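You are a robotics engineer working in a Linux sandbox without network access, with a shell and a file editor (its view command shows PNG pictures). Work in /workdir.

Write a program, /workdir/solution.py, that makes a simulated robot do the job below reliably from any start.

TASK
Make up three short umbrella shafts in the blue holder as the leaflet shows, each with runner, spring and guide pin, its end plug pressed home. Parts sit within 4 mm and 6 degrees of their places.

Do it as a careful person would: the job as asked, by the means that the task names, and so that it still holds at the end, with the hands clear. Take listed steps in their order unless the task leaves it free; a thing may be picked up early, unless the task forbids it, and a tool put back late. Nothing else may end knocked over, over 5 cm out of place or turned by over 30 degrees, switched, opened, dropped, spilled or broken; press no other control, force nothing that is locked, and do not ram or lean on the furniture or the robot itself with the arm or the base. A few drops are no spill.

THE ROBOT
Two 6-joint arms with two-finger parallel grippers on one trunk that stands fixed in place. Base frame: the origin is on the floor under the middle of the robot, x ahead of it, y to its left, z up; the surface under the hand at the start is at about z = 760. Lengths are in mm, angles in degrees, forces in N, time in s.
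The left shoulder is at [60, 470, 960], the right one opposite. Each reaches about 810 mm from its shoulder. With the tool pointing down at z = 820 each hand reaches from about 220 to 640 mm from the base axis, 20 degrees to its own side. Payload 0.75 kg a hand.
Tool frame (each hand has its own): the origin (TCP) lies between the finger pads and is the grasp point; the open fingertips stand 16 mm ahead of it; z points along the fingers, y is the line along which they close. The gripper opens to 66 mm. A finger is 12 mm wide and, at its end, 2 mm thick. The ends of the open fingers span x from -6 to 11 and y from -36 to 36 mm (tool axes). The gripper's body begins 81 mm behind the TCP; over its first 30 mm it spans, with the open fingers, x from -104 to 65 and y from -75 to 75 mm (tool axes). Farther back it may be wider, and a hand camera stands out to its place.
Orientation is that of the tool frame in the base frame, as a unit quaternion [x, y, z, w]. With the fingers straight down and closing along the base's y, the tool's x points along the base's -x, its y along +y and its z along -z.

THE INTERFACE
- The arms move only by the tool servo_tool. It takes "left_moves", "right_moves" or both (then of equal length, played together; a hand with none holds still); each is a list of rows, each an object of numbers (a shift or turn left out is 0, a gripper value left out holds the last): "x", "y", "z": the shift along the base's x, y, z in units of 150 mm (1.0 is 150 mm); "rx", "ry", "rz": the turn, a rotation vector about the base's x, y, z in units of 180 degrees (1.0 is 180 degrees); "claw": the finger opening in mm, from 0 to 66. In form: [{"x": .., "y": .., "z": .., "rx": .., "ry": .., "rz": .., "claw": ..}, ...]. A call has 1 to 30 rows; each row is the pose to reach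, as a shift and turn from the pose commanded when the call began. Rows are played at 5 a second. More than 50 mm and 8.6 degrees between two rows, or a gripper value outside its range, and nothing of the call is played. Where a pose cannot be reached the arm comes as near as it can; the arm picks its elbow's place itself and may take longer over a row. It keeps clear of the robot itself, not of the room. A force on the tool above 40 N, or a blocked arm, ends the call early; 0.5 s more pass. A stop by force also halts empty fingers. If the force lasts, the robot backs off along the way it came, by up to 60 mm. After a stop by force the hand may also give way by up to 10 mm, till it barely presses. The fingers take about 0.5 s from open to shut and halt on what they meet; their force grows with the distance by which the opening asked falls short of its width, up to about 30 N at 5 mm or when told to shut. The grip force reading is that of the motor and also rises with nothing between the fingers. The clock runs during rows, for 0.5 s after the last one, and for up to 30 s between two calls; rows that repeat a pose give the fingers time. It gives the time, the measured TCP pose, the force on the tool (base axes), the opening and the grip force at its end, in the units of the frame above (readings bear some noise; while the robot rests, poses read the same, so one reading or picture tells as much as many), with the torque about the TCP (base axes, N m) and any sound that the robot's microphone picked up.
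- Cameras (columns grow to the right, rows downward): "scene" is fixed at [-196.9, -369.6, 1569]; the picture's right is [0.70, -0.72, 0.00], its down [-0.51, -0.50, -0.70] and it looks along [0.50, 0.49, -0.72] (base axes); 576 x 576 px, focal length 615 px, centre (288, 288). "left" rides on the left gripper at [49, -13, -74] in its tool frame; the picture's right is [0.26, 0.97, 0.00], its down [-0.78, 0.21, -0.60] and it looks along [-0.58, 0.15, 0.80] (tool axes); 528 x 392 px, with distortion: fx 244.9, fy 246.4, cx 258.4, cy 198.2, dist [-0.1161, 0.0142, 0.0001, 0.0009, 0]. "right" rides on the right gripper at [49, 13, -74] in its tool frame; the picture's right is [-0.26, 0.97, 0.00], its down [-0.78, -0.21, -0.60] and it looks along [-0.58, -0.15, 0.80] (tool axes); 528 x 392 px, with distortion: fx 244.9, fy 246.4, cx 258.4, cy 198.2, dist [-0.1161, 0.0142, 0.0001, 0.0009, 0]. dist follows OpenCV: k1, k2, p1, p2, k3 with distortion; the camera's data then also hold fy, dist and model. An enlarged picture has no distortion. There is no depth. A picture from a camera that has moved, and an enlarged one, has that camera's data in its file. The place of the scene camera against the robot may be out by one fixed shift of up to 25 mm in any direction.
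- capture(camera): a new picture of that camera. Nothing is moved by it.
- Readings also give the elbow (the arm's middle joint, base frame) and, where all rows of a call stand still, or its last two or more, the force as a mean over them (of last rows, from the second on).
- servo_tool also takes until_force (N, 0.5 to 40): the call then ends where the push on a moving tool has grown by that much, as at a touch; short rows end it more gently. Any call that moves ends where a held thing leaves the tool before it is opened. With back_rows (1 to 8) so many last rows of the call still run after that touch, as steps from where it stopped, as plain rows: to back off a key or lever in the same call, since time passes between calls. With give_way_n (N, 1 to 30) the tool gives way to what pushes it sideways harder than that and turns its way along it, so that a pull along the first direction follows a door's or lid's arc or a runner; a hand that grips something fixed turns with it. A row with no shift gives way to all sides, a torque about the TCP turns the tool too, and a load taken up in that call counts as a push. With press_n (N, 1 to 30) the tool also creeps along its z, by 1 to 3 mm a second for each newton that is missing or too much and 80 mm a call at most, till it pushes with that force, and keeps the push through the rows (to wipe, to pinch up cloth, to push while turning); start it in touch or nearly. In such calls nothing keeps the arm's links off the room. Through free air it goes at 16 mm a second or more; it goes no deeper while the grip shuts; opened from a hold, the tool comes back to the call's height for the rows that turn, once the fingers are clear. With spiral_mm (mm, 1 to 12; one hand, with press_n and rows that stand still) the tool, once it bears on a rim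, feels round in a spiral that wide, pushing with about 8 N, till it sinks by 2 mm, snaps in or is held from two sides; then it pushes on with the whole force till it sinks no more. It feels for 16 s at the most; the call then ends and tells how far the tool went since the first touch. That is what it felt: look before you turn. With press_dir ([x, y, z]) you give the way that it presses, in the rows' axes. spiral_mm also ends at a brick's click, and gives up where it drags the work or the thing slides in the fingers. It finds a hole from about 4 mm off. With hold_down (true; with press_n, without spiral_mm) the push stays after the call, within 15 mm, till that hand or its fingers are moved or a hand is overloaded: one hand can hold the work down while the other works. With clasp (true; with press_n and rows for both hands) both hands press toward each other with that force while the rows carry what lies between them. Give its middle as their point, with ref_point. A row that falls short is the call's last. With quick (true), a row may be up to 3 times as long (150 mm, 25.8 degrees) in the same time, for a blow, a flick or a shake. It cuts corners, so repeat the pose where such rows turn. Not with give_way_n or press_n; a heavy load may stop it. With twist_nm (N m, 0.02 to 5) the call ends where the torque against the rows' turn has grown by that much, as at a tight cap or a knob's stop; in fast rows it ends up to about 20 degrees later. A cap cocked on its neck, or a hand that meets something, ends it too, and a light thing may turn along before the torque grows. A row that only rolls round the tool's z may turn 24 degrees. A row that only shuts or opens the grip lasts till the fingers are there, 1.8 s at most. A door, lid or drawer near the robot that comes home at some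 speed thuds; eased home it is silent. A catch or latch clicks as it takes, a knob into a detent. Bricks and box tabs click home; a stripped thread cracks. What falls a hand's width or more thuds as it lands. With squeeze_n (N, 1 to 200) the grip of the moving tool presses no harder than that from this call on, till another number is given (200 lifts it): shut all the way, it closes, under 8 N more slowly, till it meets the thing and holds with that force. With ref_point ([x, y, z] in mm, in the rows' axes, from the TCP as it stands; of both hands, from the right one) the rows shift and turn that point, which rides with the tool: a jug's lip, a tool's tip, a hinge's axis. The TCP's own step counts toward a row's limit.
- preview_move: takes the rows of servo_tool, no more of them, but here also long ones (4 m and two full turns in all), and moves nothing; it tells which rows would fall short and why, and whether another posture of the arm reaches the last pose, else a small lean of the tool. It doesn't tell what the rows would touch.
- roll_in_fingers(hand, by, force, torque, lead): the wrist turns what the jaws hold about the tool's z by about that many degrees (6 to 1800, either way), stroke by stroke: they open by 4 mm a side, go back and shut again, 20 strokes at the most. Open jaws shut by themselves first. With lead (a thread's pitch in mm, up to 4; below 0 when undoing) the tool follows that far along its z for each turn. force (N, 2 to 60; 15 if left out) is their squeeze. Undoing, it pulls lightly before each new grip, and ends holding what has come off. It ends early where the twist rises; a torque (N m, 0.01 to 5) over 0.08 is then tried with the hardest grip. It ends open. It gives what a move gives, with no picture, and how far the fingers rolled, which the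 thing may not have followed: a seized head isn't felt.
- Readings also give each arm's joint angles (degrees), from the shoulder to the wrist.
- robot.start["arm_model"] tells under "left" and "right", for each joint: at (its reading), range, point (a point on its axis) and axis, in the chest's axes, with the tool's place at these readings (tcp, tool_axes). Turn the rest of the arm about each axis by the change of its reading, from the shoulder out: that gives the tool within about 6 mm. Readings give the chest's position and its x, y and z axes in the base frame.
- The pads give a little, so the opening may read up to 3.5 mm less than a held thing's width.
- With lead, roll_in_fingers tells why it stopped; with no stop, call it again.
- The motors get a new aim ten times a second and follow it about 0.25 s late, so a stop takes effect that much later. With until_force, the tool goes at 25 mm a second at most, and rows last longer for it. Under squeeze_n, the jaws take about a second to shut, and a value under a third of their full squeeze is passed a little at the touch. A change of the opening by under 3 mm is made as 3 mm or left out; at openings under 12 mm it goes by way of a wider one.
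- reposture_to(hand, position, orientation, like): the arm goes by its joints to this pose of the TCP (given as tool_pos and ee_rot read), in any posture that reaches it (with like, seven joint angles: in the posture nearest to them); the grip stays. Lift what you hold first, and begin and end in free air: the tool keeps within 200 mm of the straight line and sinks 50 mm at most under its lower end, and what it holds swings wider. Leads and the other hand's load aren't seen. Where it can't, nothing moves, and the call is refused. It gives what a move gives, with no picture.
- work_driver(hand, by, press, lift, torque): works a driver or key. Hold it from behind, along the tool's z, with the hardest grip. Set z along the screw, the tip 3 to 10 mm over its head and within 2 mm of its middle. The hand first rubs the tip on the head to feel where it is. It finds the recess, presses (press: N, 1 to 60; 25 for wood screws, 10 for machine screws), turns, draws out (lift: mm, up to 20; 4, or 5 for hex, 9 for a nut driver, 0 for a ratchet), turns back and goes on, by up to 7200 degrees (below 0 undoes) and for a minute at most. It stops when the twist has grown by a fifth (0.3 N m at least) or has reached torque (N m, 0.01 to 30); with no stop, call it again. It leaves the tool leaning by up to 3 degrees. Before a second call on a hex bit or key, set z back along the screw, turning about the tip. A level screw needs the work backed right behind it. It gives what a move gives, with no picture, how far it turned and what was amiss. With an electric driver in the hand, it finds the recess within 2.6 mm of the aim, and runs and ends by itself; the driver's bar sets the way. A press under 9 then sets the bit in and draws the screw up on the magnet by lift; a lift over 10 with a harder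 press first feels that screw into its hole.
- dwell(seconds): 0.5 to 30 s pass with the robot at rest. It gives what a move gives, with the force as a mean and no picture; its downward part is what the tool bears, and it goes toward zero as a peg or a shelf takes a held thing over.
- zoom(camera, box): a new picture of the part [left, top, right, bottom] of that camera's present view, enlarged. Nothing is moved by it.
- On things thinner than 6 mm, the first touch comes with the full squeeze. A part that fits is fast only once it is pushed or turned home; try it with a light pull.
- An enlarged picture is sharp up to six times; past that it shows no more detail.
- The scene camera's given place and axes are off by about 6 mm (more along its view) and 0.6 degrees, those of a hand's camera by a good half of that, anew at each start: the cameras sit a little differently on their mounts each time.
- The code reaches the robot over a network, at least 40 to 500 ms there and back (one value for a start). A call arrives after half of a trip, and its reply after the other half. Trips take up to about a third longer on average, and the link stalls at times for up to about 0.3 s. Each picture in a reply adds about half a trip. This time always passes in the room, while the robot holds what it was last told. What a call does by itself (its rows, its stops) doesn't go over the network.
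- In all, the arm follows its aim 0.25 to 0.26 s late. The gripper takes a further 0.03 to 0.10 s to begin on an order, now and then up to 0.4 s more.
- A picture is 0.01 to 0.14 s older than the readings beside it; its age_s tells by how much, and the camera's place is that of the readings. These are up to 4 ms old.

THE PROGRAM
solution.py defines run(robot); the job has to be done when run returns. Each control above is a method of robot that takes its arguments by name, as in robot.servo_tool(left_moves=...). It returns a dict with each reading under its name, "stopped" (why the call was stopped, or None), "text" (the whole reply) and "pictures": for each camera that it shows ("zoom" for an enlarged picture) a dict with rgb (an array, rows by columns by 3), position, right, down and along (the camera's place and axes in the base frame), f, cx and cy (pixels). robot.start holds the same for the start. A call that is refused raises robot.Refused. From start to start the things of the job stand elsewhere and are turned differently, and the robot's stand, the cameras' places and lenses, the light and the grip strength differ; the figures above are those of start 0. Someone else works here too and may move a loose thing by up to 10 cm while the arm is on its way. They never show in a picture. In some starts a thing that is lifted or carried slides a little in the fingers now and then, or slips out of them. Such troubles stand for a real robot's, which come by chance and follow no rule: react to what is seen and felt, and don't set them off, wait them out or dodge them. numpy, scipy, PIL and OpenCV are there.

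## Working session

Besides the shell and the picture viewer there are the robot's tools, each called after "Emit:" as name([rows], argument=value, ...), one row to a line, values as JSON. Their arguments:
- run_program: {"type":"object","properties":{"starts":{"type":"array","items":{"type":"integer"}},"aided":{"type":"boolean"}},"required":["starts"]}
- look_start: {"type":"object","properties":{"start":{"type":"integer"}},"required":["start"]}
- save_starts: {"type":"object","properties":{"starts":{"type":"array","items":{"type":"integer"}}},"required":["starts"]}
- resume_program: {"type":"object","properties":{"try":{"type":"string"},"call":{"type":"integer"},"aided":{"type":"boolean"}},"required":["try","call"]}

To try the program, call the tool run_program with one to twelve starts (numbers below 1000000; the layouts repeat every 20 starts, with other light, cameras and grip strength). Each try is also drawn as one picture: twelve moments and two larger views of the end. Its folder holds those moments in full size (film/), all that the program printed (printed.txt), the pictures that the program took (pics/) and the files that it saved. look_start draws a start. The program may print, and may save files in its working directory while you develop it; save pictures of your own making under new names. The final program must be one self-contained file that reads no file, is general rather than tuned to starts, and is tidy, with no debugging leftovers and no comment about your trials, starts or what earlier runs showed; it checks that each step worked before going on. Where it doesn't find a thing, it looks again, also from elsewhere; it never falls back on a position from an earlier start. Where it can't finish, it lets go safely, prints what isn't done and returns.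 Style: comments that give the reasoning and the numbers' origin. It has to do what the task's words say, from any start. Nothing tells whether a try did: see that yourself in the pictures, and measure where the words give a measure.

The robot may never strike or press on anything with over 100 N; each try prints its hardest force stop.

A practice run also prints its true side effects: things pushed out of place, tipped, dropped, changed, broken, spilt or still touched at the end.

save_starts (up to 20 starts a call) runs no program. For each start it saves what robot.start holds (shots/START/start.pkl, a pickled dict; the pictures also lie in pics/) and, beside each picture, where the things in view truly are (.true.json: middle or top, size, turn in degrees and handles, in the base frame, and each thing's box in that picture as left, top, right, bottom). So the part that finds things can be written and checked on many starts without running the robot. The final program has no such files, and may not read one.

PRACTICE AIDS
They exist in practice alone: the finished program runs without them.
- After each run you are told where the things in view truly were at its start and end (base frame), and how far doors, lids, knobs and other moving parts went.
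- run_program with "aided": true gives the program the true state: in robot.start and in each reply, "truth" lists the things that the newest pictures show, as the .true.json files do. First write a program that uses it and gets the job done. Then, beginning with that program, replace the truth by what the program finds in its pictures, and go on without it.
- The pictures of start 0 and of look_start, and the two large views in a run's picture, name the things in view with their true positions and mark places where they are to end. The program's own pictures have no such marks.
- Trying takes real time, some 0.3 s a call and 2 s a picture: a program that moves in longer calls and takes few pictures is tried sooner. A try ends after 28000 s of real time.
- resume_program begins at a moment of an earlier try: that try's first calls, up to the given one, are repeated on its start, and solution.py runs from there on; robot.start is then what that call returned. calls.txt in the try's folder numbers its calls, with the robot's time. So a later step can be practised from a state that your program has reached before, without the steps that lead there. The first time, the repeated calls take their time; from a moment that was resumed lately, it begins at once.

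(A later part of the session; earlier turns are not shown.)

```bash
cd /workdir/dev; wc -l src/* *.py; cat src/00_head* src/10_geom* src/15_solid* src/20_arm*
```

```text
    19 src/00_head.py
    91 src/10_geom.py
    84 src/15_solid.py
   231 src/20_arm.py
    84 src/30_view.py
    54 src/32_shapes.py
    31 src/33_parts.py
    81 src/35_fit.py
   158 src/40_plan.py
    80 src/45_calib.py
    13 a1.py
     8 a2.py
     6 a3.py
    36 a4.py
     7 a5.py
    92 base0.py
    11 build.py
    21 devlog.py
    25 e1.py
    31 e2.py
    12 ed.py
    88 fit0.py
    24 fit1.py
   934 lib.py
    53 off.py
    27 t1.py
     8 t2.py
    24 t3.py
    54 t4.py
    21 t5.py
     6 t6.py
    69 x1.py
    34 x2.py
    22 x3.py
  2539 total
"""Makes up three short umbrella shafts in the blue holder, in the leaflet's order."""
import functools
import itertools

import cv2
import numpy as np
from scipy.optimize import least_squares
from scipy.spatial import ConvexHull
from scipy.spatial.transform import Rotation

DEG = np.pi / 180
UP = np.array([0.0, 0.0, 1.0])
RNG = np.random.default_rng(0)


class Trouble(Exception):
    """A step did not work; the caller may look again and retry."""


# ---------------------------------------------------------------- geometry
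# Poses are 4x4 matrices. Most helpers take stacks of them, so that thousands
# of candidate poses can be weighed at once.

def norm(v):
    return np.linalg.norm(v, axis=-1)


def unit(v):
    return v / np.maximum(norm(v), 1e-9)[..., None]


def vec(x, y, z):
    return np.stack(np.broadcast_arrays(x, y, z), -1).astype(float)


def turn(axis, angle):
    """Rotation about coordinate axis 0, 1 or 2."""
    R = np.zeros(np.shape(angle) + (3, 3))
    i, j = (axis + 1) % 3, (axis + 2) % 3
    R[..., axis, axis] = 1
    R[..., i, i] = R[..., j, j] = np.cos(angle)
    R[..., j, i] = np.sin(angle)
    R[..., i, j] = -np.sin(angle)
    return R


def rot(v):
    return Rotation.from_rotvec(v).as_matrix()


def rotvec(R):
    return Rotation.from_matrix(R).as_rotvec()


def pose(R, p):
    T = np.zeros(np.broadcast_shapes(np.shape(R)[:-2], np.shape(p)[:-1]) + (4, 4))
    T[..., :3, :3], T[..., :3, 3], T[..., 3, 3] = R, p, 1
    return T


def shifted(T, d):
    return pose(T[..., :3, :3], T[..., :3, 3] + d)


def inv(T):
    R = np.swapaxes(T[..., :3, :3], -1, -2)
    return pose(R, -(R @ T[..., :3, 3:])[..., 0])


def apply(T, X):
    """Points X (n, 3) of the frame T, in its parent frame."""
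    return np.asarray(X, float) @ np.swapaxes(T[..., :3, :3], -1, -2) + T[..., None, :3, 3]


def nudged(T, x):
    """T shifted by x[:3] and turned about its own origin by x[3:]."""
    return pose(rot(x[..., 3:]) @ T[..., :3, :3], T[..., :3, 3] + x[..., :3])


def gap(A, B):
    """The x for which nudged(B, x) is A."""
    return np.concatenate([A[..., :3, 3] - B[..., :3, 3],
                           rotvec(A[..., :3, :3] @ np.swapaxes(B[..., :3, :3], -1, -2))], -1)


def swing(a, b):
    """Rotation vector of the shortest turn from direction a to direction b."""
    c = np.cross(a, b)
    return unit(c) * np.arctan2(norm(c), np.sum(a * b, -1))[..., None]


def facing(heading, dip, spin=0.0):
    """Axes whose z has this compass heading and dips so far below the horizon.
    With no spin, x (a hand's camera side) is the underside."""
    return turn(2, heading) @ turn(1, np.pi / 2 + dip) @ turn(2, spin)


def ramp(x, zero, one):
    return np.clip((x - zero) / (one - zero), 0, 1)


def circle(radius, count):
    a = (np.arange(count) + 0.5) * 2 * np.pi / count
    return radius * vec(np.cos(a), np.sin(a), 0)


def grid(*axes):
    return [a.ravel() for a in np.meshgrid(*axes, indexing="ij")]


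# ------------------------------------------------------------------ solids

class Solid:
    """A convex body: to keep clear of, to hide things from a camera, and to be seen in outline."""

    def __init__(self, points):
        self.hull = ConvexHull(points)
        self.corners = self.hull.points[self.hull.vertices]
        self.faces = np.unique(self.hull.equations.round(4), axis=0).astype(np.float32)
        self.middle = (self.corners.min(0) + self.corners.max(0)) / 2
        self.radius = norm(self.corners - self.middle).max()

    def heights(self, X):
        """How far points are outside each face."""
        return X.astype(np.float32) @ self.faces[:, :3].T + self.faces[:, 3]

    def crossed(self, X, eye):
        """Which lines from X to the eye pass through the body."""
        X, eye = np.broadcast_arrays(X, eye)
        near = norm(np.cross(self.middle - X, unit(eye - X))) < self.radius
        a, b = self.heights(X[near]), self.heights(eye[near])
        t = a / np.where(a == b, 1e-9, a - b)
        near[near] = (np.where(a > 0, t, 0).max(1) < np.where(b > 0, t, 1).min(1)) & ~np.any((a > 0) & (b > 0), 1)
        return near

    def outline(self, eye, spacing):
        """Points on the outline that this eye sees, their tangents and their outward directions."""
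        front = self.hull.equations @ np.r_[eye, 1] > 0
        face, k = np.nonzero(front[:, None] & ~front[self.hull.neighbors])
        a, b = (self.hull.points[self.hull.simplices[face, (k + i) % 3]] for i in (1, 2))
        reached = np.cumsum(norm(b - a))
        s = np.arange(spacing / 2, reached.max(initial=0), spacing)
        edge = np.searchsorted(reached, s)
        tangent = unit(b - a)[edge]
        X = b[edge] - tangent * (reached[edge] - s)[:, None]
        outward = unit(np.cross(tangent, eye - X))
        return X, tangent, outward * np.sign(np.sum(outward * (X - self.middle), 1))[:, None]

    @functools.cache
    def skin(self, spacing):
        """Points all over the surface."""
        points = [self.corners]
        for triangle in self.hull.points[self.hull.simplices]:
            n = int(1.5 * norm(triangle - np.roll(triangle, 1, 0)).max() / spacing) + 1
            i, j = np.triu_indices(n + 1)
            points.append(vec(i, j - i, n - j) @ triangle / n)
        points = np.concatenate(points)
        return points[np.unique(np.floor(points / spacing), axis=0, return_index=True)[1]]


def box(x, y, z):
    return Solid(vec(*grid(x, y, z)))


def prism(x, y, z):
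    """An outline in x and z, drawn out along y."""
    return Solid(np.vstack([vec(x, side, z) for side in y]))


def lathe(*profile, sides=24):
    """A solid round the z axis through these (radius, z)."""
    return Solid(np.vstack([circle(r, sides) + z * UP for r, z in profile]))


# The hand in the tool frame, and the forearm from the wrist's centre, as the
# other hand's camera shows them. A finger's y counts outward from its pad.
FINGER = np.vstack([vec(*grid([-1.8, 8.7], [0, 2], [16.5])), vec(*grid([-28, 28], [0, 23], [-44])),
                    vec(*grid([-30, 30], [0, 23], [-52])), vec(*grid([-22, 22], [2, 23], [-74]))])
PALM = [box([-26, 26], [-76, 76], [-102, -70]),                           # the fingers' rail
        prism([20, 55, 67, 52, 20], [-25, 25], [-76, -67, -82, -93, -90]),    # the camera
        prism([-20, -93, -110, -70, -20], [-27, 27], [-115, -93, -124, -142, -138]),    # the bracket opposite
        lathe((44, -102), (44, -225), sides=8)]     # the wrist
FOREARM_BODY = box([-32, 32], [-36, 36], [-320, 25])


@functools.cache
def fingers(opening):
    return [Solid((FINGER + [0, opening / 2, 0]) * [1, s, 1]) for s in (-1, 1)]


def behind_fingers(X, eye, opening):
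    return np.any([finger.crossed(X, eye) for finger in fingers(round(opening))], 0)


# -------------------------------------------------------------------- arms
# Joints: waist, shoulder, elbow, forearm roll, wrist pitch, hand spin. Lengths
# and the upper arm's crank are those of robot.start["arm_model"].
UPPER_ARM, FOREARM, HAND, CRANK = 305.85, 300.0, 199.7, 11.227 * DEG
# Inside the true ranges, and away from a straight elbow (11 degrees) and a
# straight wrist (0), near which servo_tool cannot follow rows accurately.
JOINT_LOW = np.array([-120, -60, 44, -150, 22, -168]) * DEG
JOINT_HIGH = np.array([120, 64, 150, 150, 120, 168]) * DEG
JOINT_LEVER = np.array([600, 600, 450, 150, 200, 70])   # mm of hand travel per radian


def weight_torques(q):
    """Rough torque (N m) that the arm's own weight puts on each joint."""
    fore, roll, pitch = q[..., 1] + q[..., 2], q[..., 3], q[..., 4]
    s, c = np.sin(fore), np.cos(fore)
    elbow = 3.7 * s + 0.7 * (c * np.cos(roll) * np.sin(pitch) + s * np.cos(pitch))
    return np.stack([0 * s, 5.85 * np.sin(q[..., 1] + CRANK) + elbow, elbow,
                     -0.7 * s * np.sin(roll) * np.sin(pitch),
                     0.7 * (s * np.cos(roll) * np.cos(pitch) + c * np.sin(pitch)), 0 * s], -1)


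class Chain:
    """Kinematics of one arm, from joint readings, with the errors of a real one."""
    # Expected size of each error: shoulder's place, lean of the stand, joint
    # zeros, bending per N m, link lengths, camera's seat on the hand.
    SPREAD = np.r_[[60, 60, 6], [0.1 * DEG] * 2, np.array([3, 0.7, 0.7, 3, 3, 3]) * DEG,
                   np.array([1e-3, 0.05, 0.1, 0.4, 0.4, 1e-3]) * DEG, [0.7] * 2,
                   [3] * 3, [0.4 * DEG] * 3]

    def __init__(self, shoulder, errors=np.zeros(len(SPREAD))):
        self.errors = errors
        self.base = pose(rot(np.r_[errors[3:5], 0]), shoulder + errors[:3])
        self.zero, self.bend = errors[5:11], errors[11:17]
        self.upper, self.fore = UPPER_ARM + errors[17], FOREARM + errors[18]
        self.seat = errors[19:]

    def links(self, q):
        """Poses of the forearm (at the wrist's centre) and of the tool."""
        q = q + self.zero + self.bend * weight_torques(q)
        waist = self.base[:3, :3] @ turn(2, q[..., 0])
        elbow = self.base[:3, 3] + (waist @ turn(1, q[..., 1] + CRANK))[..., 2] * self.upper
        fore = waist @ turn(1, q[..., 1] + q[..., 2]) @ turn(2, q[..., 3])
        wrist = elbow + fore[..., 2] * self.fore
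        R = fore @ turn(1, q[..., 4]) @ turn(2, q[..., 5])
        return pose(fore, wrist), pose(R, wrist + R[..., 2] * HAND)

    def tool(self, q):
        return self.links(q)[1]

    def joints(self, T):
        """Readings at which the tool is at T, elbow up and wrist bent forward."""
        T = inv(self.base) @ T
        w = T[..., :3, 3] - T[..., :3, 2] * HAND
        d, u, f = norm(w), self.upper, self.fore
        waist, slope = np.arctan2(w[..., 1], w[..., 0]), np.arccos(w[..., 2] / d)
        shoulder = slope - np.arccos(np.clip((u * u + d * d - f * f) / (2 * u * d), -1, 1)) - CRANK
        fore = slope + np.arccos(np.clip((f * f + d * d - u * u) / (2 * f * d), -1, 1))
        M = np.swapaxes(turn(2, waist) @ turn(1, fore), -1, -2) @ T[..., :3, :3]
        q = np.stack([waist, shoulder, fore - shoulder, np.arctan2(M[..., 1, 2], M[..., 0, 2]),
                      np.arccos(np.clip(M[..., 2, 2], -1, 1)),
                      np.arctan2(M[..., 2, 1], -M[..., 2, 0])], -1) - self.zero
        return q - self.bend * weight_torques(q - self.bend * weight_torques(q))


def joint_room(q):
    """How far (radians) the nearest joint is from its limit; below 0 is out of reach."""
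    return np.minimum(q - JOINT_LOW, JOINT_HIGH - q).min(-1)


class Arm:
    """One arm: its readings, its calibration and moves that allow for its friction.

    A joint stays put until its command has crossed a dead band, and then trails it
    by half that band plus its sag. A Kalman filter learns this lag from every move.
    """
    # The lag's terms: the commanded pose's unknown offset (shift, turn), then for each joint its
    # sag per N m, its half band, the band's growth per N m, and a rest that varies with posture.
    LAG = np.r_[np.zeros(6), np.radians([[0, -0.14, -0.14, -0.5, -0.5, 0], [0.16, 0.2, 0.2, 0.18, 0.15, 0.14],
                                         [0, 0.07, 0.07, 0.2, 0.2, 0], [0] * 6]).ravel()]
    LAG_SPREAD = np.r_[[4] * 3, [0.6 * DEG] * 3,
                       np.radians([[0, 0.02, 0.03, 0.2, 0.2, 0], [0.05, 0.12, 0.1, 0.06, 0.06, 0.05],
                                   [0, 0.02, 0.02, 0.08, 0.08, 0], [0.05] * 6]).ravel()]

    def __init__(self, robot, side):
        self.robot, self.side, self.other = robot, side, None
        self.sign = 1 if side == "right" else -1    # the left arm's axial joints count the other way
        start = robot.start
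        shoulder = np.array([60.0, -470 * self.sign, 960])
        self.nominal = Chain(shoulder)
        self.read(start)
        self.mount = inv(self.nominal.tool(self.q)) @ camera_pose(start["pictures"][side])
        self.lens = start["pictures"][side]
        # Until the holder is seen, the bench frame is put in the middle of both arms' reach.
        self.shoulder = shoulder - [430, 0, 760]
        self.chain = Chain(self.shoulder)
        self.sightings = []
        self.lag, self.lag_cover = self.LAG.copy(), np.diag(self.LAG_SPREAD ** 2)
        self.lose_command()
        self.claw = 66.0
        self.held = self.hold = None    # the part in the fingers, and its pose in the tool frame

    def read(self, reply):
        """Joint angles come rounded to 0.1 degree (1 mm at the hand); the tool's pose refines them."""
        a = np.radians(reply[self.side + "_joint angles"])
        q = np.delete(a, 2) * [self.sign, 1, 1, self.sign, 1, self.sign]
        T = pose(Rotation.from_quat(reply[self.side + "_ee_rot"]).as_matrix(), reply[self.side + "_tool_pos"])
        here = self.nominal.tool(q)
        noise = np.r_[[0.05] * 3, [0.035 * DEG] * 3]
        J = (gap(self.nominal.tool(q + 1e-5 * np.eye(6)), here) / 1e-5 / noise).T
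        self.q = q + np.linalg.solve(J.T @ J + np.eye(6) / (0.03 * DEG) ** 2, J.T @ (gap(T, here) / noise))
        self.opening = reply[self.side + "_opening"]
        self.force = np.array(reply[self.side + "_force"])

    @property
    def T(self):
        return self.chain.tool(self.q)

    @property
    def camera(self):
        """The camera's pose in the tool frame."""
        return nudged(self.mount, self.chain.seat)

    def calibrate(self):
        """Fits the chain's errors to all sightings of the holder."""
        q, seen, weight = (np.array(a) for a in zip(*self.sightings))

        def misfit(x):
            chain = Chain(self.shoulder, x * Chain.SPREAD)
            off = gap(chain.tool(q) @ nudged(self.mount, chain.seat) @ seen, np.eye(4))
            return np.r_[(weight @ off[..., None]).ravel(), x]

        best = least_squares(misfit, self.chain.errors / Chain.SPREAD, loss="soft_l1", f_scale=3)
        self.chain = Chain(self.shoulder, best.x * Chain.SPREAD)
        self.knowledge = best.jac.T @ best.jac
        return norm(best.fun[:6 * len(q)].reshape(-1, 6))

    def lose_command(self):
        """At the start and after a stop, the commanded pose is only known to lie near the read one."""
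        self.lag[:6] = self.lag_cover[:6] = self.lag_cover[:, :6] = 0
        self.lag_cover[:6, :6] = np.diag(self.LAG_SPREAD[:6] ** 2)
        self.wound = np.zeros(6)    # the edge of its dead band at which each joint's command sits
        self.aim = self.q + self.lag_terms(self.q, self.wound) @ self.lag

    def lag_terms(self, q, wound):
        T, load = self.nominal.tool(q), weight_torques(q)
        per_nudge = np.linalg.inv(gap(self.nominal.tool(q + 1e-5 * np.eye(6)), T).T / 1e-5)
        return np.c_[per_nudge[:, :3], per_nudge[:, 3:] @ T[:3, :3],
                     np.diag(load), np.diag(wound), np.diag(wound * np.abs(load)), np.eye(6)]

    def learn_lag(self, start, path):
        travel = norm((self.q - start) * JOINT_LEVER)
        self.lag_cover[-6:, -6:] += np.eye(6) * ((0.015 + min(travel / 1500, 0.1)) * DEG) ** 2
        # After a brisk move a joint may swing to rest anywhere in its band.
        brisk = norm(np.diff(np.vstack([start, path])[-4:], axis=0) * JOINT_LEVER).max() > 9
        asked = np.abs(path - start).max(0) > 1e-5
        stuck = asked & (np.abs(self.q - start) < 0.03 * DEG) & (travel < 20)    # its band's edge lies farther on
        H = self.lag_terms(self.q, self.wound * (0.7 if brisk else 1))[asked]
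        seen = (self.aim - self.q + stuck * self.wound * 0.03 * DEG)[asked]
        noise = np.eye(len(H)) * ((0.2 if brisk else 0.05) * DEG) ** 2
        gain = self.lag_cover @ H.T @ np.linalg.inv(H @ self.lag_cover @ H.T + noise)
        self.lag += gain @ (seen - H @ self.lag)
        self.lag_cover -= gain @ H @ self.lag_cover

    def follow(self, path, claw=None, touching=False, **options):
        """Moves through these joint readings, one row each. False if the robot cut it short."""
        path = np.vstack([path, path[-1:]])    # a row at rest, so that the arm is still when read
        self.claw = self.claw if claw is None else float(claw)
        start, aims = self.q, [self.aim]
        for before, q in zip(np.vstack([start, path]), path):
            moves = np.abs(q - before) > 1e-5
            self.wound = np.where(moves, np.sign(q - before), self.wound)
            aims.append(np.where(moves, q + self.lag_terms(q, self.wound) @ self.lag, aims[-1]))
        self.aim, poses = aims[-1], self.nominal.tool(np.array(aims))
        for first in range(0, len(path), 30):
            steps = gap(poses[first + 1:first + 31], poses[first]) / ([150] * 3 + [np.pi] * 3)
            rows = [dict(zip(("x", "y", "z", "rx", "ry", "rz"), s), claw=self.claw) for s in steps.tolist()]
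            reply = self.robot.servo_tool(**{self.side + "_moves": rows}, **options)
            self.read(reply)
            self.other.read(reply)
            LOGMOVE(self, start, path, steps, reply, touching)  # DEV
            if reply["stopped"] or "out of reach" in reply["text"]:
                print('STOP', reply['stopped'], [l for l in reply['text'].splitlines() if 'reach' in l])  # DEV
                self.lose_command()
                return False
        if not touching:
            self.learn_lag(start, path)
        return True

    def sweep(self, *postures, claw=None):
        """Goes through these postures on straight lines in joint space, easing in and out."""
        path = []
        for a, b in zip((self.q,) + postures, postures):
            for n in itertools.count(2):
                leg = a + (b - a) * (0.5 - 0.5 * np.cos(np.linspace(0, np.pi, n + 1)))[:, None]
                T = self.nominal.tool(leg)
                step = gap(T[1:], T[:-1])
                # A row may be 50 mm and 8.6 degrees; the rest is kept for the dead bands.
                if (norm(step[:, :3]).max() < 32 and norm(step[:, 3:]).max() < 6.3 * DEG
                        and np.abs(np.diff(leg, axis=0)).max() < 9 * DEG):
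                    break
            path.extend(leg[1:])
        return self.follow(path, claw)

    def line_to(self, T, step):
        off = gap(T, self.T)
        n = int(max(norm(off[:3]) / step, norm(off[3:]) / (3 * DEG))) + 1
        return self.chain.joints(nudged(self.T, off * np.linspace(0, 1, n + 1)[1:, None]))

    def glide(self, T, step=5.0, **options):
        """Moves the tool to T on a straight line, so many mm a row."""
        return self.follow(self.line_to(T, step), **options)

    def settle(self, T, point, tolerance, tries=6):
        """Brings a point of the tool frame to where T has it, within tolerances as in nudged.

        A joint slips by 0.09 degrees at the least, which is 1 mm for the big ones,
        so each correction is made by the few joints that serve it best.
        """
        carried = pose(np.eye(3), point)
        choices = np.array(list(itertools.product((0.0, 1.0), repeat=6)))[1:]
        for left in range(tries, -1, -1):
            off = gap(T @ carried, self.T @ carried) / tolerance
            if norm(off) < 1 or not left:
                return norm(off)
            J = (gap(self.chain.tool(self.q + 1e-5 * np.eye(6)) @ carried, self.T @ carried) / tolerance).T / 1e-5
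            steps = np.linalg.pinv(J * choices[:, None]) @ off * choices
            slip = choices * np.where((np.sign(steps) == self.wound) & (np.abs(steps) > 0.06 * DEG), 0.04, 0.07) * DEG
            cost = np.sum((steps @ J.T - off) ** 2 + (slip ** 2 + (0.03 * steps) ** 2) * np.sum(J ** 2, 0), 1)
            self.follow([self.q + steps[cost.argmin()] * share for share in (0.6, 1)])
```

```bash
cd /workdir/dev; cat src/30_view* src/32_shapes* src/33_parts* src/35_fit*
```

```text
# ---------------------------------------------------------------- pictures

def camera_pose(picture):
    axes = np.array([picture["right"], picture["down"], picture["along"]]).T
    return pose(Rotation.from_matrix(axes).as_matrix(), picture["position"])


def lens_pixels(lens, X):
    """Where camera-frame points fall in a hand camera's plain (distorted) picture."""
    v = X[..., :2] / np.maximum(X[..., 2:], 1)
    r2 = np.minimum(np.sum(v * v, -1, keepdims=True), 4)
    v = v * (1 + lens["dist"][0] * r2 + lens["dist"][1] * r2 * r2)
    return v * [lens["f"], lens["fy"]] + [lens["cx"], lens["cy"]]


def sample(image, u):
    flat = u.reshape(-1, u.shape[-2], 2).astype(np.float32)
    parts = [cv2.remap(image, flat[i:i + 30000], None, cv2.INTER_LINEAR, borderMode=cv2.BORDER_REPLICATE)
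             for i in range(0, len(flat), 30000)]
    return np.concatenate(parts).reshape(u.shape[:-1] + image.shape[2:])


BLUE, DARK, BLACK, PALE, WOOD = range(5)


def colour_classes(rgb):
    """How much (0 to 1) each pixel looks like each class. The bench and the racks
    are warm, the holder is cold, and all parts are neutral; black parts also shine."""
    r, g, b = np.moveaxis(rgb, -1, 0)
    warmth = (r - b) / (r + b + 30)
    light = rgb.max(-1)
    neutral = ramp(warmth, 0.2, 0.1) * ramp(warmth, -0.3, -0.18)
    return np.stack([ramp(warmth, -0.1, -0.25),
                     ramp(light, 110, 60) * ramp(np.abs(warmth), 0.45, 0.3),
                     np.maximum(neutral, ramp(light, 48, 30)),
                     neutral * ramp(light, 35, 65),
                     ramp((g - b) / np.maximum(r - b + 3, 1), 0.42, 0.54) * ramp(warmth, 0.1, 0.18)], -1).astype(np.float32)


class View:
    """An enlarged (hence undistorted) picture of these points by an arm's camera."""

    def __init__(self, arm, points=None):
        self.arm, self.q, self.opening = arm, arm.q, arm.opening
        self.place()
        size = np.array(arm.lens["rgb"].shape[1::-1], float)
        u = np.clip([0 * size, size] if points is None else lens_pixels(arm.lens, apply(inv(self.T), points)), 0, size)
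        half = size / 2 * np.clip((np.ptp(u, axis=0) / size).max(), 1 / 6, 1)
        middle = np.clip((u.min(0) + u.max(0)) / 2, half, size - half)
        box = np.r_[middle - half, middle + half].round(1).tolist()
        self.load(arm.robot.zoom(camera=arm.side, box=box)["pictures"]["zoom"])
        LOGVIEW(self)  # DEV

    def place(self):
        """Takes the camera's pose from the arm's present calibration."""
        self.tool = self.arm.chain.tool(self.q)
        self.T = self.tool @ self.arm.camera

    def load(self, picture):
        self.picture = picture  # DEV
        self.f, self.centre = picture["f"], np.array([picture["cx"], picture["cy"]]) - 0.5
        self.size = np.array(picture["rgb"].shape[1::-1])
        self.rgb = cv2.GaussianBlur(picture["rgb"].astype(np.float32), (0, 0), 0.8)
        self.tone = 16 * np.sqrt(self.rgb + 8)    # evens out contrast between dark and bright parts
        self.classes = colour_classes(self.rgb)

    def project(self, X):
        v = (X - self.T[:3, 3]) @ self.T[:3, :3]
        return v[..., :2] / np.maximum(v[..., 2:], 1) * self.f + self.centre

    def scale(self, point):
        """Pixels per mm at this point."""
        return self.f / max((point - self.T[:3, 3]) @ self.T[:3, 2], 1)

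    def frames(self, X):
        u = self.project(X)
        return np.all((u > 3) & (u < self.size - 4), -1)

    def shows(self, X):
        """Which points are in the picture and not behind the hand's own fingers."""
        local = (X - self.tool[:3, 3]) @ self.tool[:3, :3]
        return self.frames(X) & ~behind_fingers(local, self.arm.camera[:3, 3], self.opening)


# ------------------------------------------------------------------ shapes
# A shape's edges(eye) gives the edge points that an eye in its frame sees, with
# their tangents, their outward directions and the colour on their inner side.

def ring(centre, radius, colour, spacing=2.0):
    a = np.linspace(0, 2 * np.pi, max(10, int(2 * np.pi * radius / spacing)), endpoint=False)
    out = vec(np.cos(a), np.sin(a), 0)
    return centre + radius * out, np.cross(UP, out), out, np.full(len(a), colour)


def stroke(a, b, outward, colour, spacing=2.0):
    n = max(2, int(norm(b - a) / spacing))
    X = a + (b - a) * (np.arange(n)[:, None] + 0.5) / n
    return X, np.tile(unit(b - a), (n, 1)), np.tile(outward, (n, 1)), np.full(n, colour)


def through_cylinder(X, eye, radius, low, high):
    """Which sight lines from X to the eye cross a cylinder round the z axis."""
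    d = eye - X + 1e-9
    a, b = np.sum(d[..., :2] ** 2, -1), np.sum(X[..., :2] * d[..., :2], -1)
    root = np.sqrt(np.maximum(b * b - a * (np.sum(X[..., :2] ** 2, -1) - radius ** 2), 0))
    z0, z1 = (low - X[..., 2]) / d[..., 2], (high - X[..., 2]) / d[..., 2]
    return (np.maximum(np.maximum((-b - root) / a, np.minimum(z0, z1)), 0)
            < np.minimum(np.minimum((root - b) / a, np.maximum(z0, z1)), 1))


SOCKETS = vec(0, [-70, 0, 70], 0)
PLATE_TOP, SOCKET_TOP = 8.0, 36.0


class Holder:
    """The blue holder: a bevelled 52 x 210 x 8 plate, four screws and three steel sockets."""
    marks = np.vstack([vec(*grid([-27, 27], np.linspace(-106, 106, 5), [4])), SOCKETS + SOCKET_TOP * UP])
    solids = [box([-26, 26], [-105, 105], [0, PLATE_TOP])] + [
        Solid(np.vstack([ring(s + z * UP, 14, 0, 7)[0] for z in (PLATE_TOP, SOCKET_TOP)])) for s in SOCKETS]
    skin = np.concatenate([solid.skin(5) for solid in solids])

    def edges(self, eye):
        low = [ring(vec(x, y, 8.35), 3.94, DARK) for x in (-18, 18) for y in (-97, 97)]
        for s in (-1, 1):    # the plate's outline is its foot on the near sides, its top on the far ones
            x, z = (25.75, 0.8) if s * eye[0] > 26 else (25.95, 7.2)
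            low.append(stroke(vec(s * x, -102, z), vec(s * x, 102, z), vec(s, 0, 0), BLUE, 4))
            y, z = (104.95, 0.8) if s * eye[1] > 105 else (105.1, 7.2)
            low.append(stroke(vec(-23, s * y, z), vec(23, s * y, z), vec(0, s, 0), BLUE, 3))
        low = [np.concatenate(a) for a in zip(*low)]
        seen = ~np.any([through_cylinder(low[0] - s, eye - s, 15, 0, SOCKET_TOP) for s in SOCKETS], 0)
        rims = [ring(s + 35.62 * UP, 13.91, PALE) for s in SOCKETS]
        bores = [ring(s + 34.22 * UP, 7.17, DARK) for s in SOCKETS]
        return [np.concatenate(a) for a in zip([a[seen] for a in low], *rims, *bores)]


HOLDER = Holder()


class Shape:
    """A union of convex solids of one colour, known by its outline."""

    def __init__(self, name, colour, solids, spacing=4.0):
        self.name, self.colour, self.solids, self.spacing = name, colour, solids, spacing
        self.skin = np.concatenate([solid.skin(spacing) for solid in solids])
        self.length = self.skin[:, 2].max()
        self.corners = vec(*grid(*zip(self.skin.min(0), self.skin.max(0))))

    def edges(self, eye):
        X, tangent, outward = (np.concatenate(a) for a in zip(*(solid.outline(eye, self.spacing / 4)
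                                                                for solid in self.solids)))
        # Only where the shape stands against something else is there contrast to rely on.
        beyond = eye + 3 * (X + 0.6 * outward - eye)
        free = ~np.any([solid.crossed(beyond, eye) for solid in self.solids], 0)
        return X[free], tangent[free], outward[free], np.full(free.sum(), self.colour)


# The parts, measured in enlarged pictures; z runs from the end that goes down.
SHAFT = Shape("shaft", BLACK, [lathe((5.9, 0), (6.95, 1.5), (6.95, 150), sides=8),
                               lathe((8.5, 33), (10.45, 36), (10.45, 46))])
RUNNER = Shape("runner", BLACK, [lathe((11, 0), (11, 6), (10.1, 9)), lathe((10.1, 9), (10.1, 20.3)),
                                 lathe((10.1, 20.3), (13.9, 23.7), (13.9, 32))])
SPRING = Shape("spring", BLACK, [lathe((4.3, 0), (4.3, 128))])
PIN = Shape("guide pin", PALE, [lathe((1, 0), (2.52, 6), (2.52, 45)), lathe((4.53, 45), (4.53, 52))])
PLUG = Shape("end plug", PALE, [lathe((4.1, 0), (4.78, 1.9), (4.78, 8.7)), lathe((9.05, 8.7), (9.05, 20), (7.25, 22))])

# The leaflet's stand, from its near foot corner: a board leaning back by 30 degrees.
LEAFLET = Shape("leaflet", PALE, [prism([0, 0, 155, 175], [0, 440], [0, 4, 272, 0])], 14)


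# ------------------------------------------------------------ edge fitting

def edge_profiles(shape, T, view, reach, others):
    """Looks across each visible edge of a shape at T, `reach` mm to both sides.

    Returns how each edge point would move (in search steps) as T is nudged, how
    much the picture looks like that edge at each step, and a step's length in pixels.
    """
    eye = view.T[:3, 3]
    X, tangent, outward, colour = shape.edges(apply(inv(T), [eye])[0])
    X, tangent, outward = apply(T, X), tangent @ T[:3, :3].T, outward @ T[:3, :3].T
    keep = view.shows(X)
    for other in others:
        keep &= ~other.hides(X, eye)
    if keep.sum() < 5:
        return np.zeros((0, 6)), np.zeros((0, 2 * STEPS + 1)), np.zeros(0)
    X, tangent, outward, colour = X[keep], tangent[keep], outward[keep], colour[keep]
    u = view.project(X)
    along = unit(view.project(X + 0.01 * tangent) - u)
    across = along[:, ::-1] * [-1, 1]
    across *= np.sign(np.sum(across * (view.project(X + 0.01 * outward) - u), 1) + 1e-12)[:, None]
    pull = np.stack([np.sum((view.project(X + 0.01 * e) - u) * across, 1) / 0.01 for e in np.eye(3)], 1)
    step = np.maximum(reach * norm(pull), 3) / STEPS
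    line = u[:, None] + np.arange(-STEPS, STEPS + 1)[:, None] * (across * step[:, None])[:, None]
    half = (across * np.maximum(step, 1.1)[:, None])[:, None]
    change = sum(sample(view.tone, line + k * along[:, None] + half)
                 - sample(view.tone, line + k * along[:, None] - half) for k in (-2, 0, 2)) / 3
    contrast = np.maximum(norm(change) - 4, 0)    # 4 is the cameras' grain
    inner, outer = (np.take_along_axis(colour_classes(sample(view.rgb, line + k * half)),
                                       colour[:, None, None], 2)[..., 0] for k in (-2, 2))
    # The shape's colour must be on the inside, and is better not on the outside too.
    fits = cv2.dilate(inner * (1 - 0.5 * outer), np.ones((1, 5), np.uint8))
    score = contrast / (contrast + 14) * (0.15 + 0.85 * fits)
    view.drawn = (u, across, step, score)  # DEV
    return np.c_[pull, np.cross(X - T[:3, 3], pull)] / step[:, None], score, step


STEPS = 12


def fit_shape(shape, T, spread, views, others=(), reaches=(4, 2, 1, 0.6)):
    """Fits a shape's pose to its edges in these views, starting from T.

    `spread` is the expected error of T (mm and radians, as in nudged). Returns the
    pose, its information matrix and the share of visible edge points that agree.
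    """
    start, spread = T, np.asarray(spread, float)
    prior = np.diag(spread ** -2.0)
    for reach in reaches:
        J, score, step = (np.concatenate(a) for a in zip(*(edge_profiles(shape, T, v, reach, others)
                                                           for v in views)))
        if len(J) < 12:
            return start, prior, 0.0
        rows, offset, x = np.arange(len(J)), gap(T, start), np.zeros(6)
        if reach > 1.5:
            # Far out, the nearest edge is often a wrong one: try many poses and keep the best.
            cover = np.linalg.inv(prior + J.T @ J / len(J) / (0.4 * STEPS) ** 2)
            for width in (2.0, 1.2, 0.7):
                trials = x + RNG.standard_normal((500, 6)) @ np.linalg.cholesky(cover).T * width / 2
                soft = cv2.GaussianBlur(np.pad(score, ((0, 0), (1, 1))), (13, 1), width)
                soft[:, [0, -1]] = 0
                at = np.clip(np.rint(trials @ J.T).astype(int) + STEPS + 1, 0, 2 * STEPS + 2)
                merit = soft[rows, at].mean(1) - 0.002 * np.sum(((offset + trials) / spread) ** 2, 1)
                x = trials[np.argsort(-merit)[:6]].mean(0)
        left, mid, right = score[:, :-2], score[:, 1:-1], score[:, 2:]
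        peak = np.where((mid >= left) & (mid > right), mid, 0)
        where = np.arange(1 - STEPS, STEPS) + np.clip(
            0.5 * (left - right) / np.minimum(left - 2 * mid + right, -1e-9), -0.5, 0.5)
        noise = np.maximum(0.6 / step, 0.7)    # in steps
        for _ in range(6):
            miss = where - (J @ x)[:, None]
            pick = np.argmax(peak / (1 + (miss / (4 * noise[:, None])) ** 2), 1)
            miss, strength = miss[rows, pick], ramp(peak[rows, pick], 0.08, 0.45)
            weight = strength / (1 + (miss / noise) ** 2) / noise ** 2
            # Neighbouring points share their errors, so each counts for a fifth.
            info = J.T @ (J * weight[:, None]) / 5
            x = x + np.linalg.solve(info + prior, J.T @ (weight * miss) / 5 - prior @ (offset + x))
        T = nudged(T, x)
    return T, info + prior, float(np.mean(strength * (np.abs(miss) < 2 * noise)))
```

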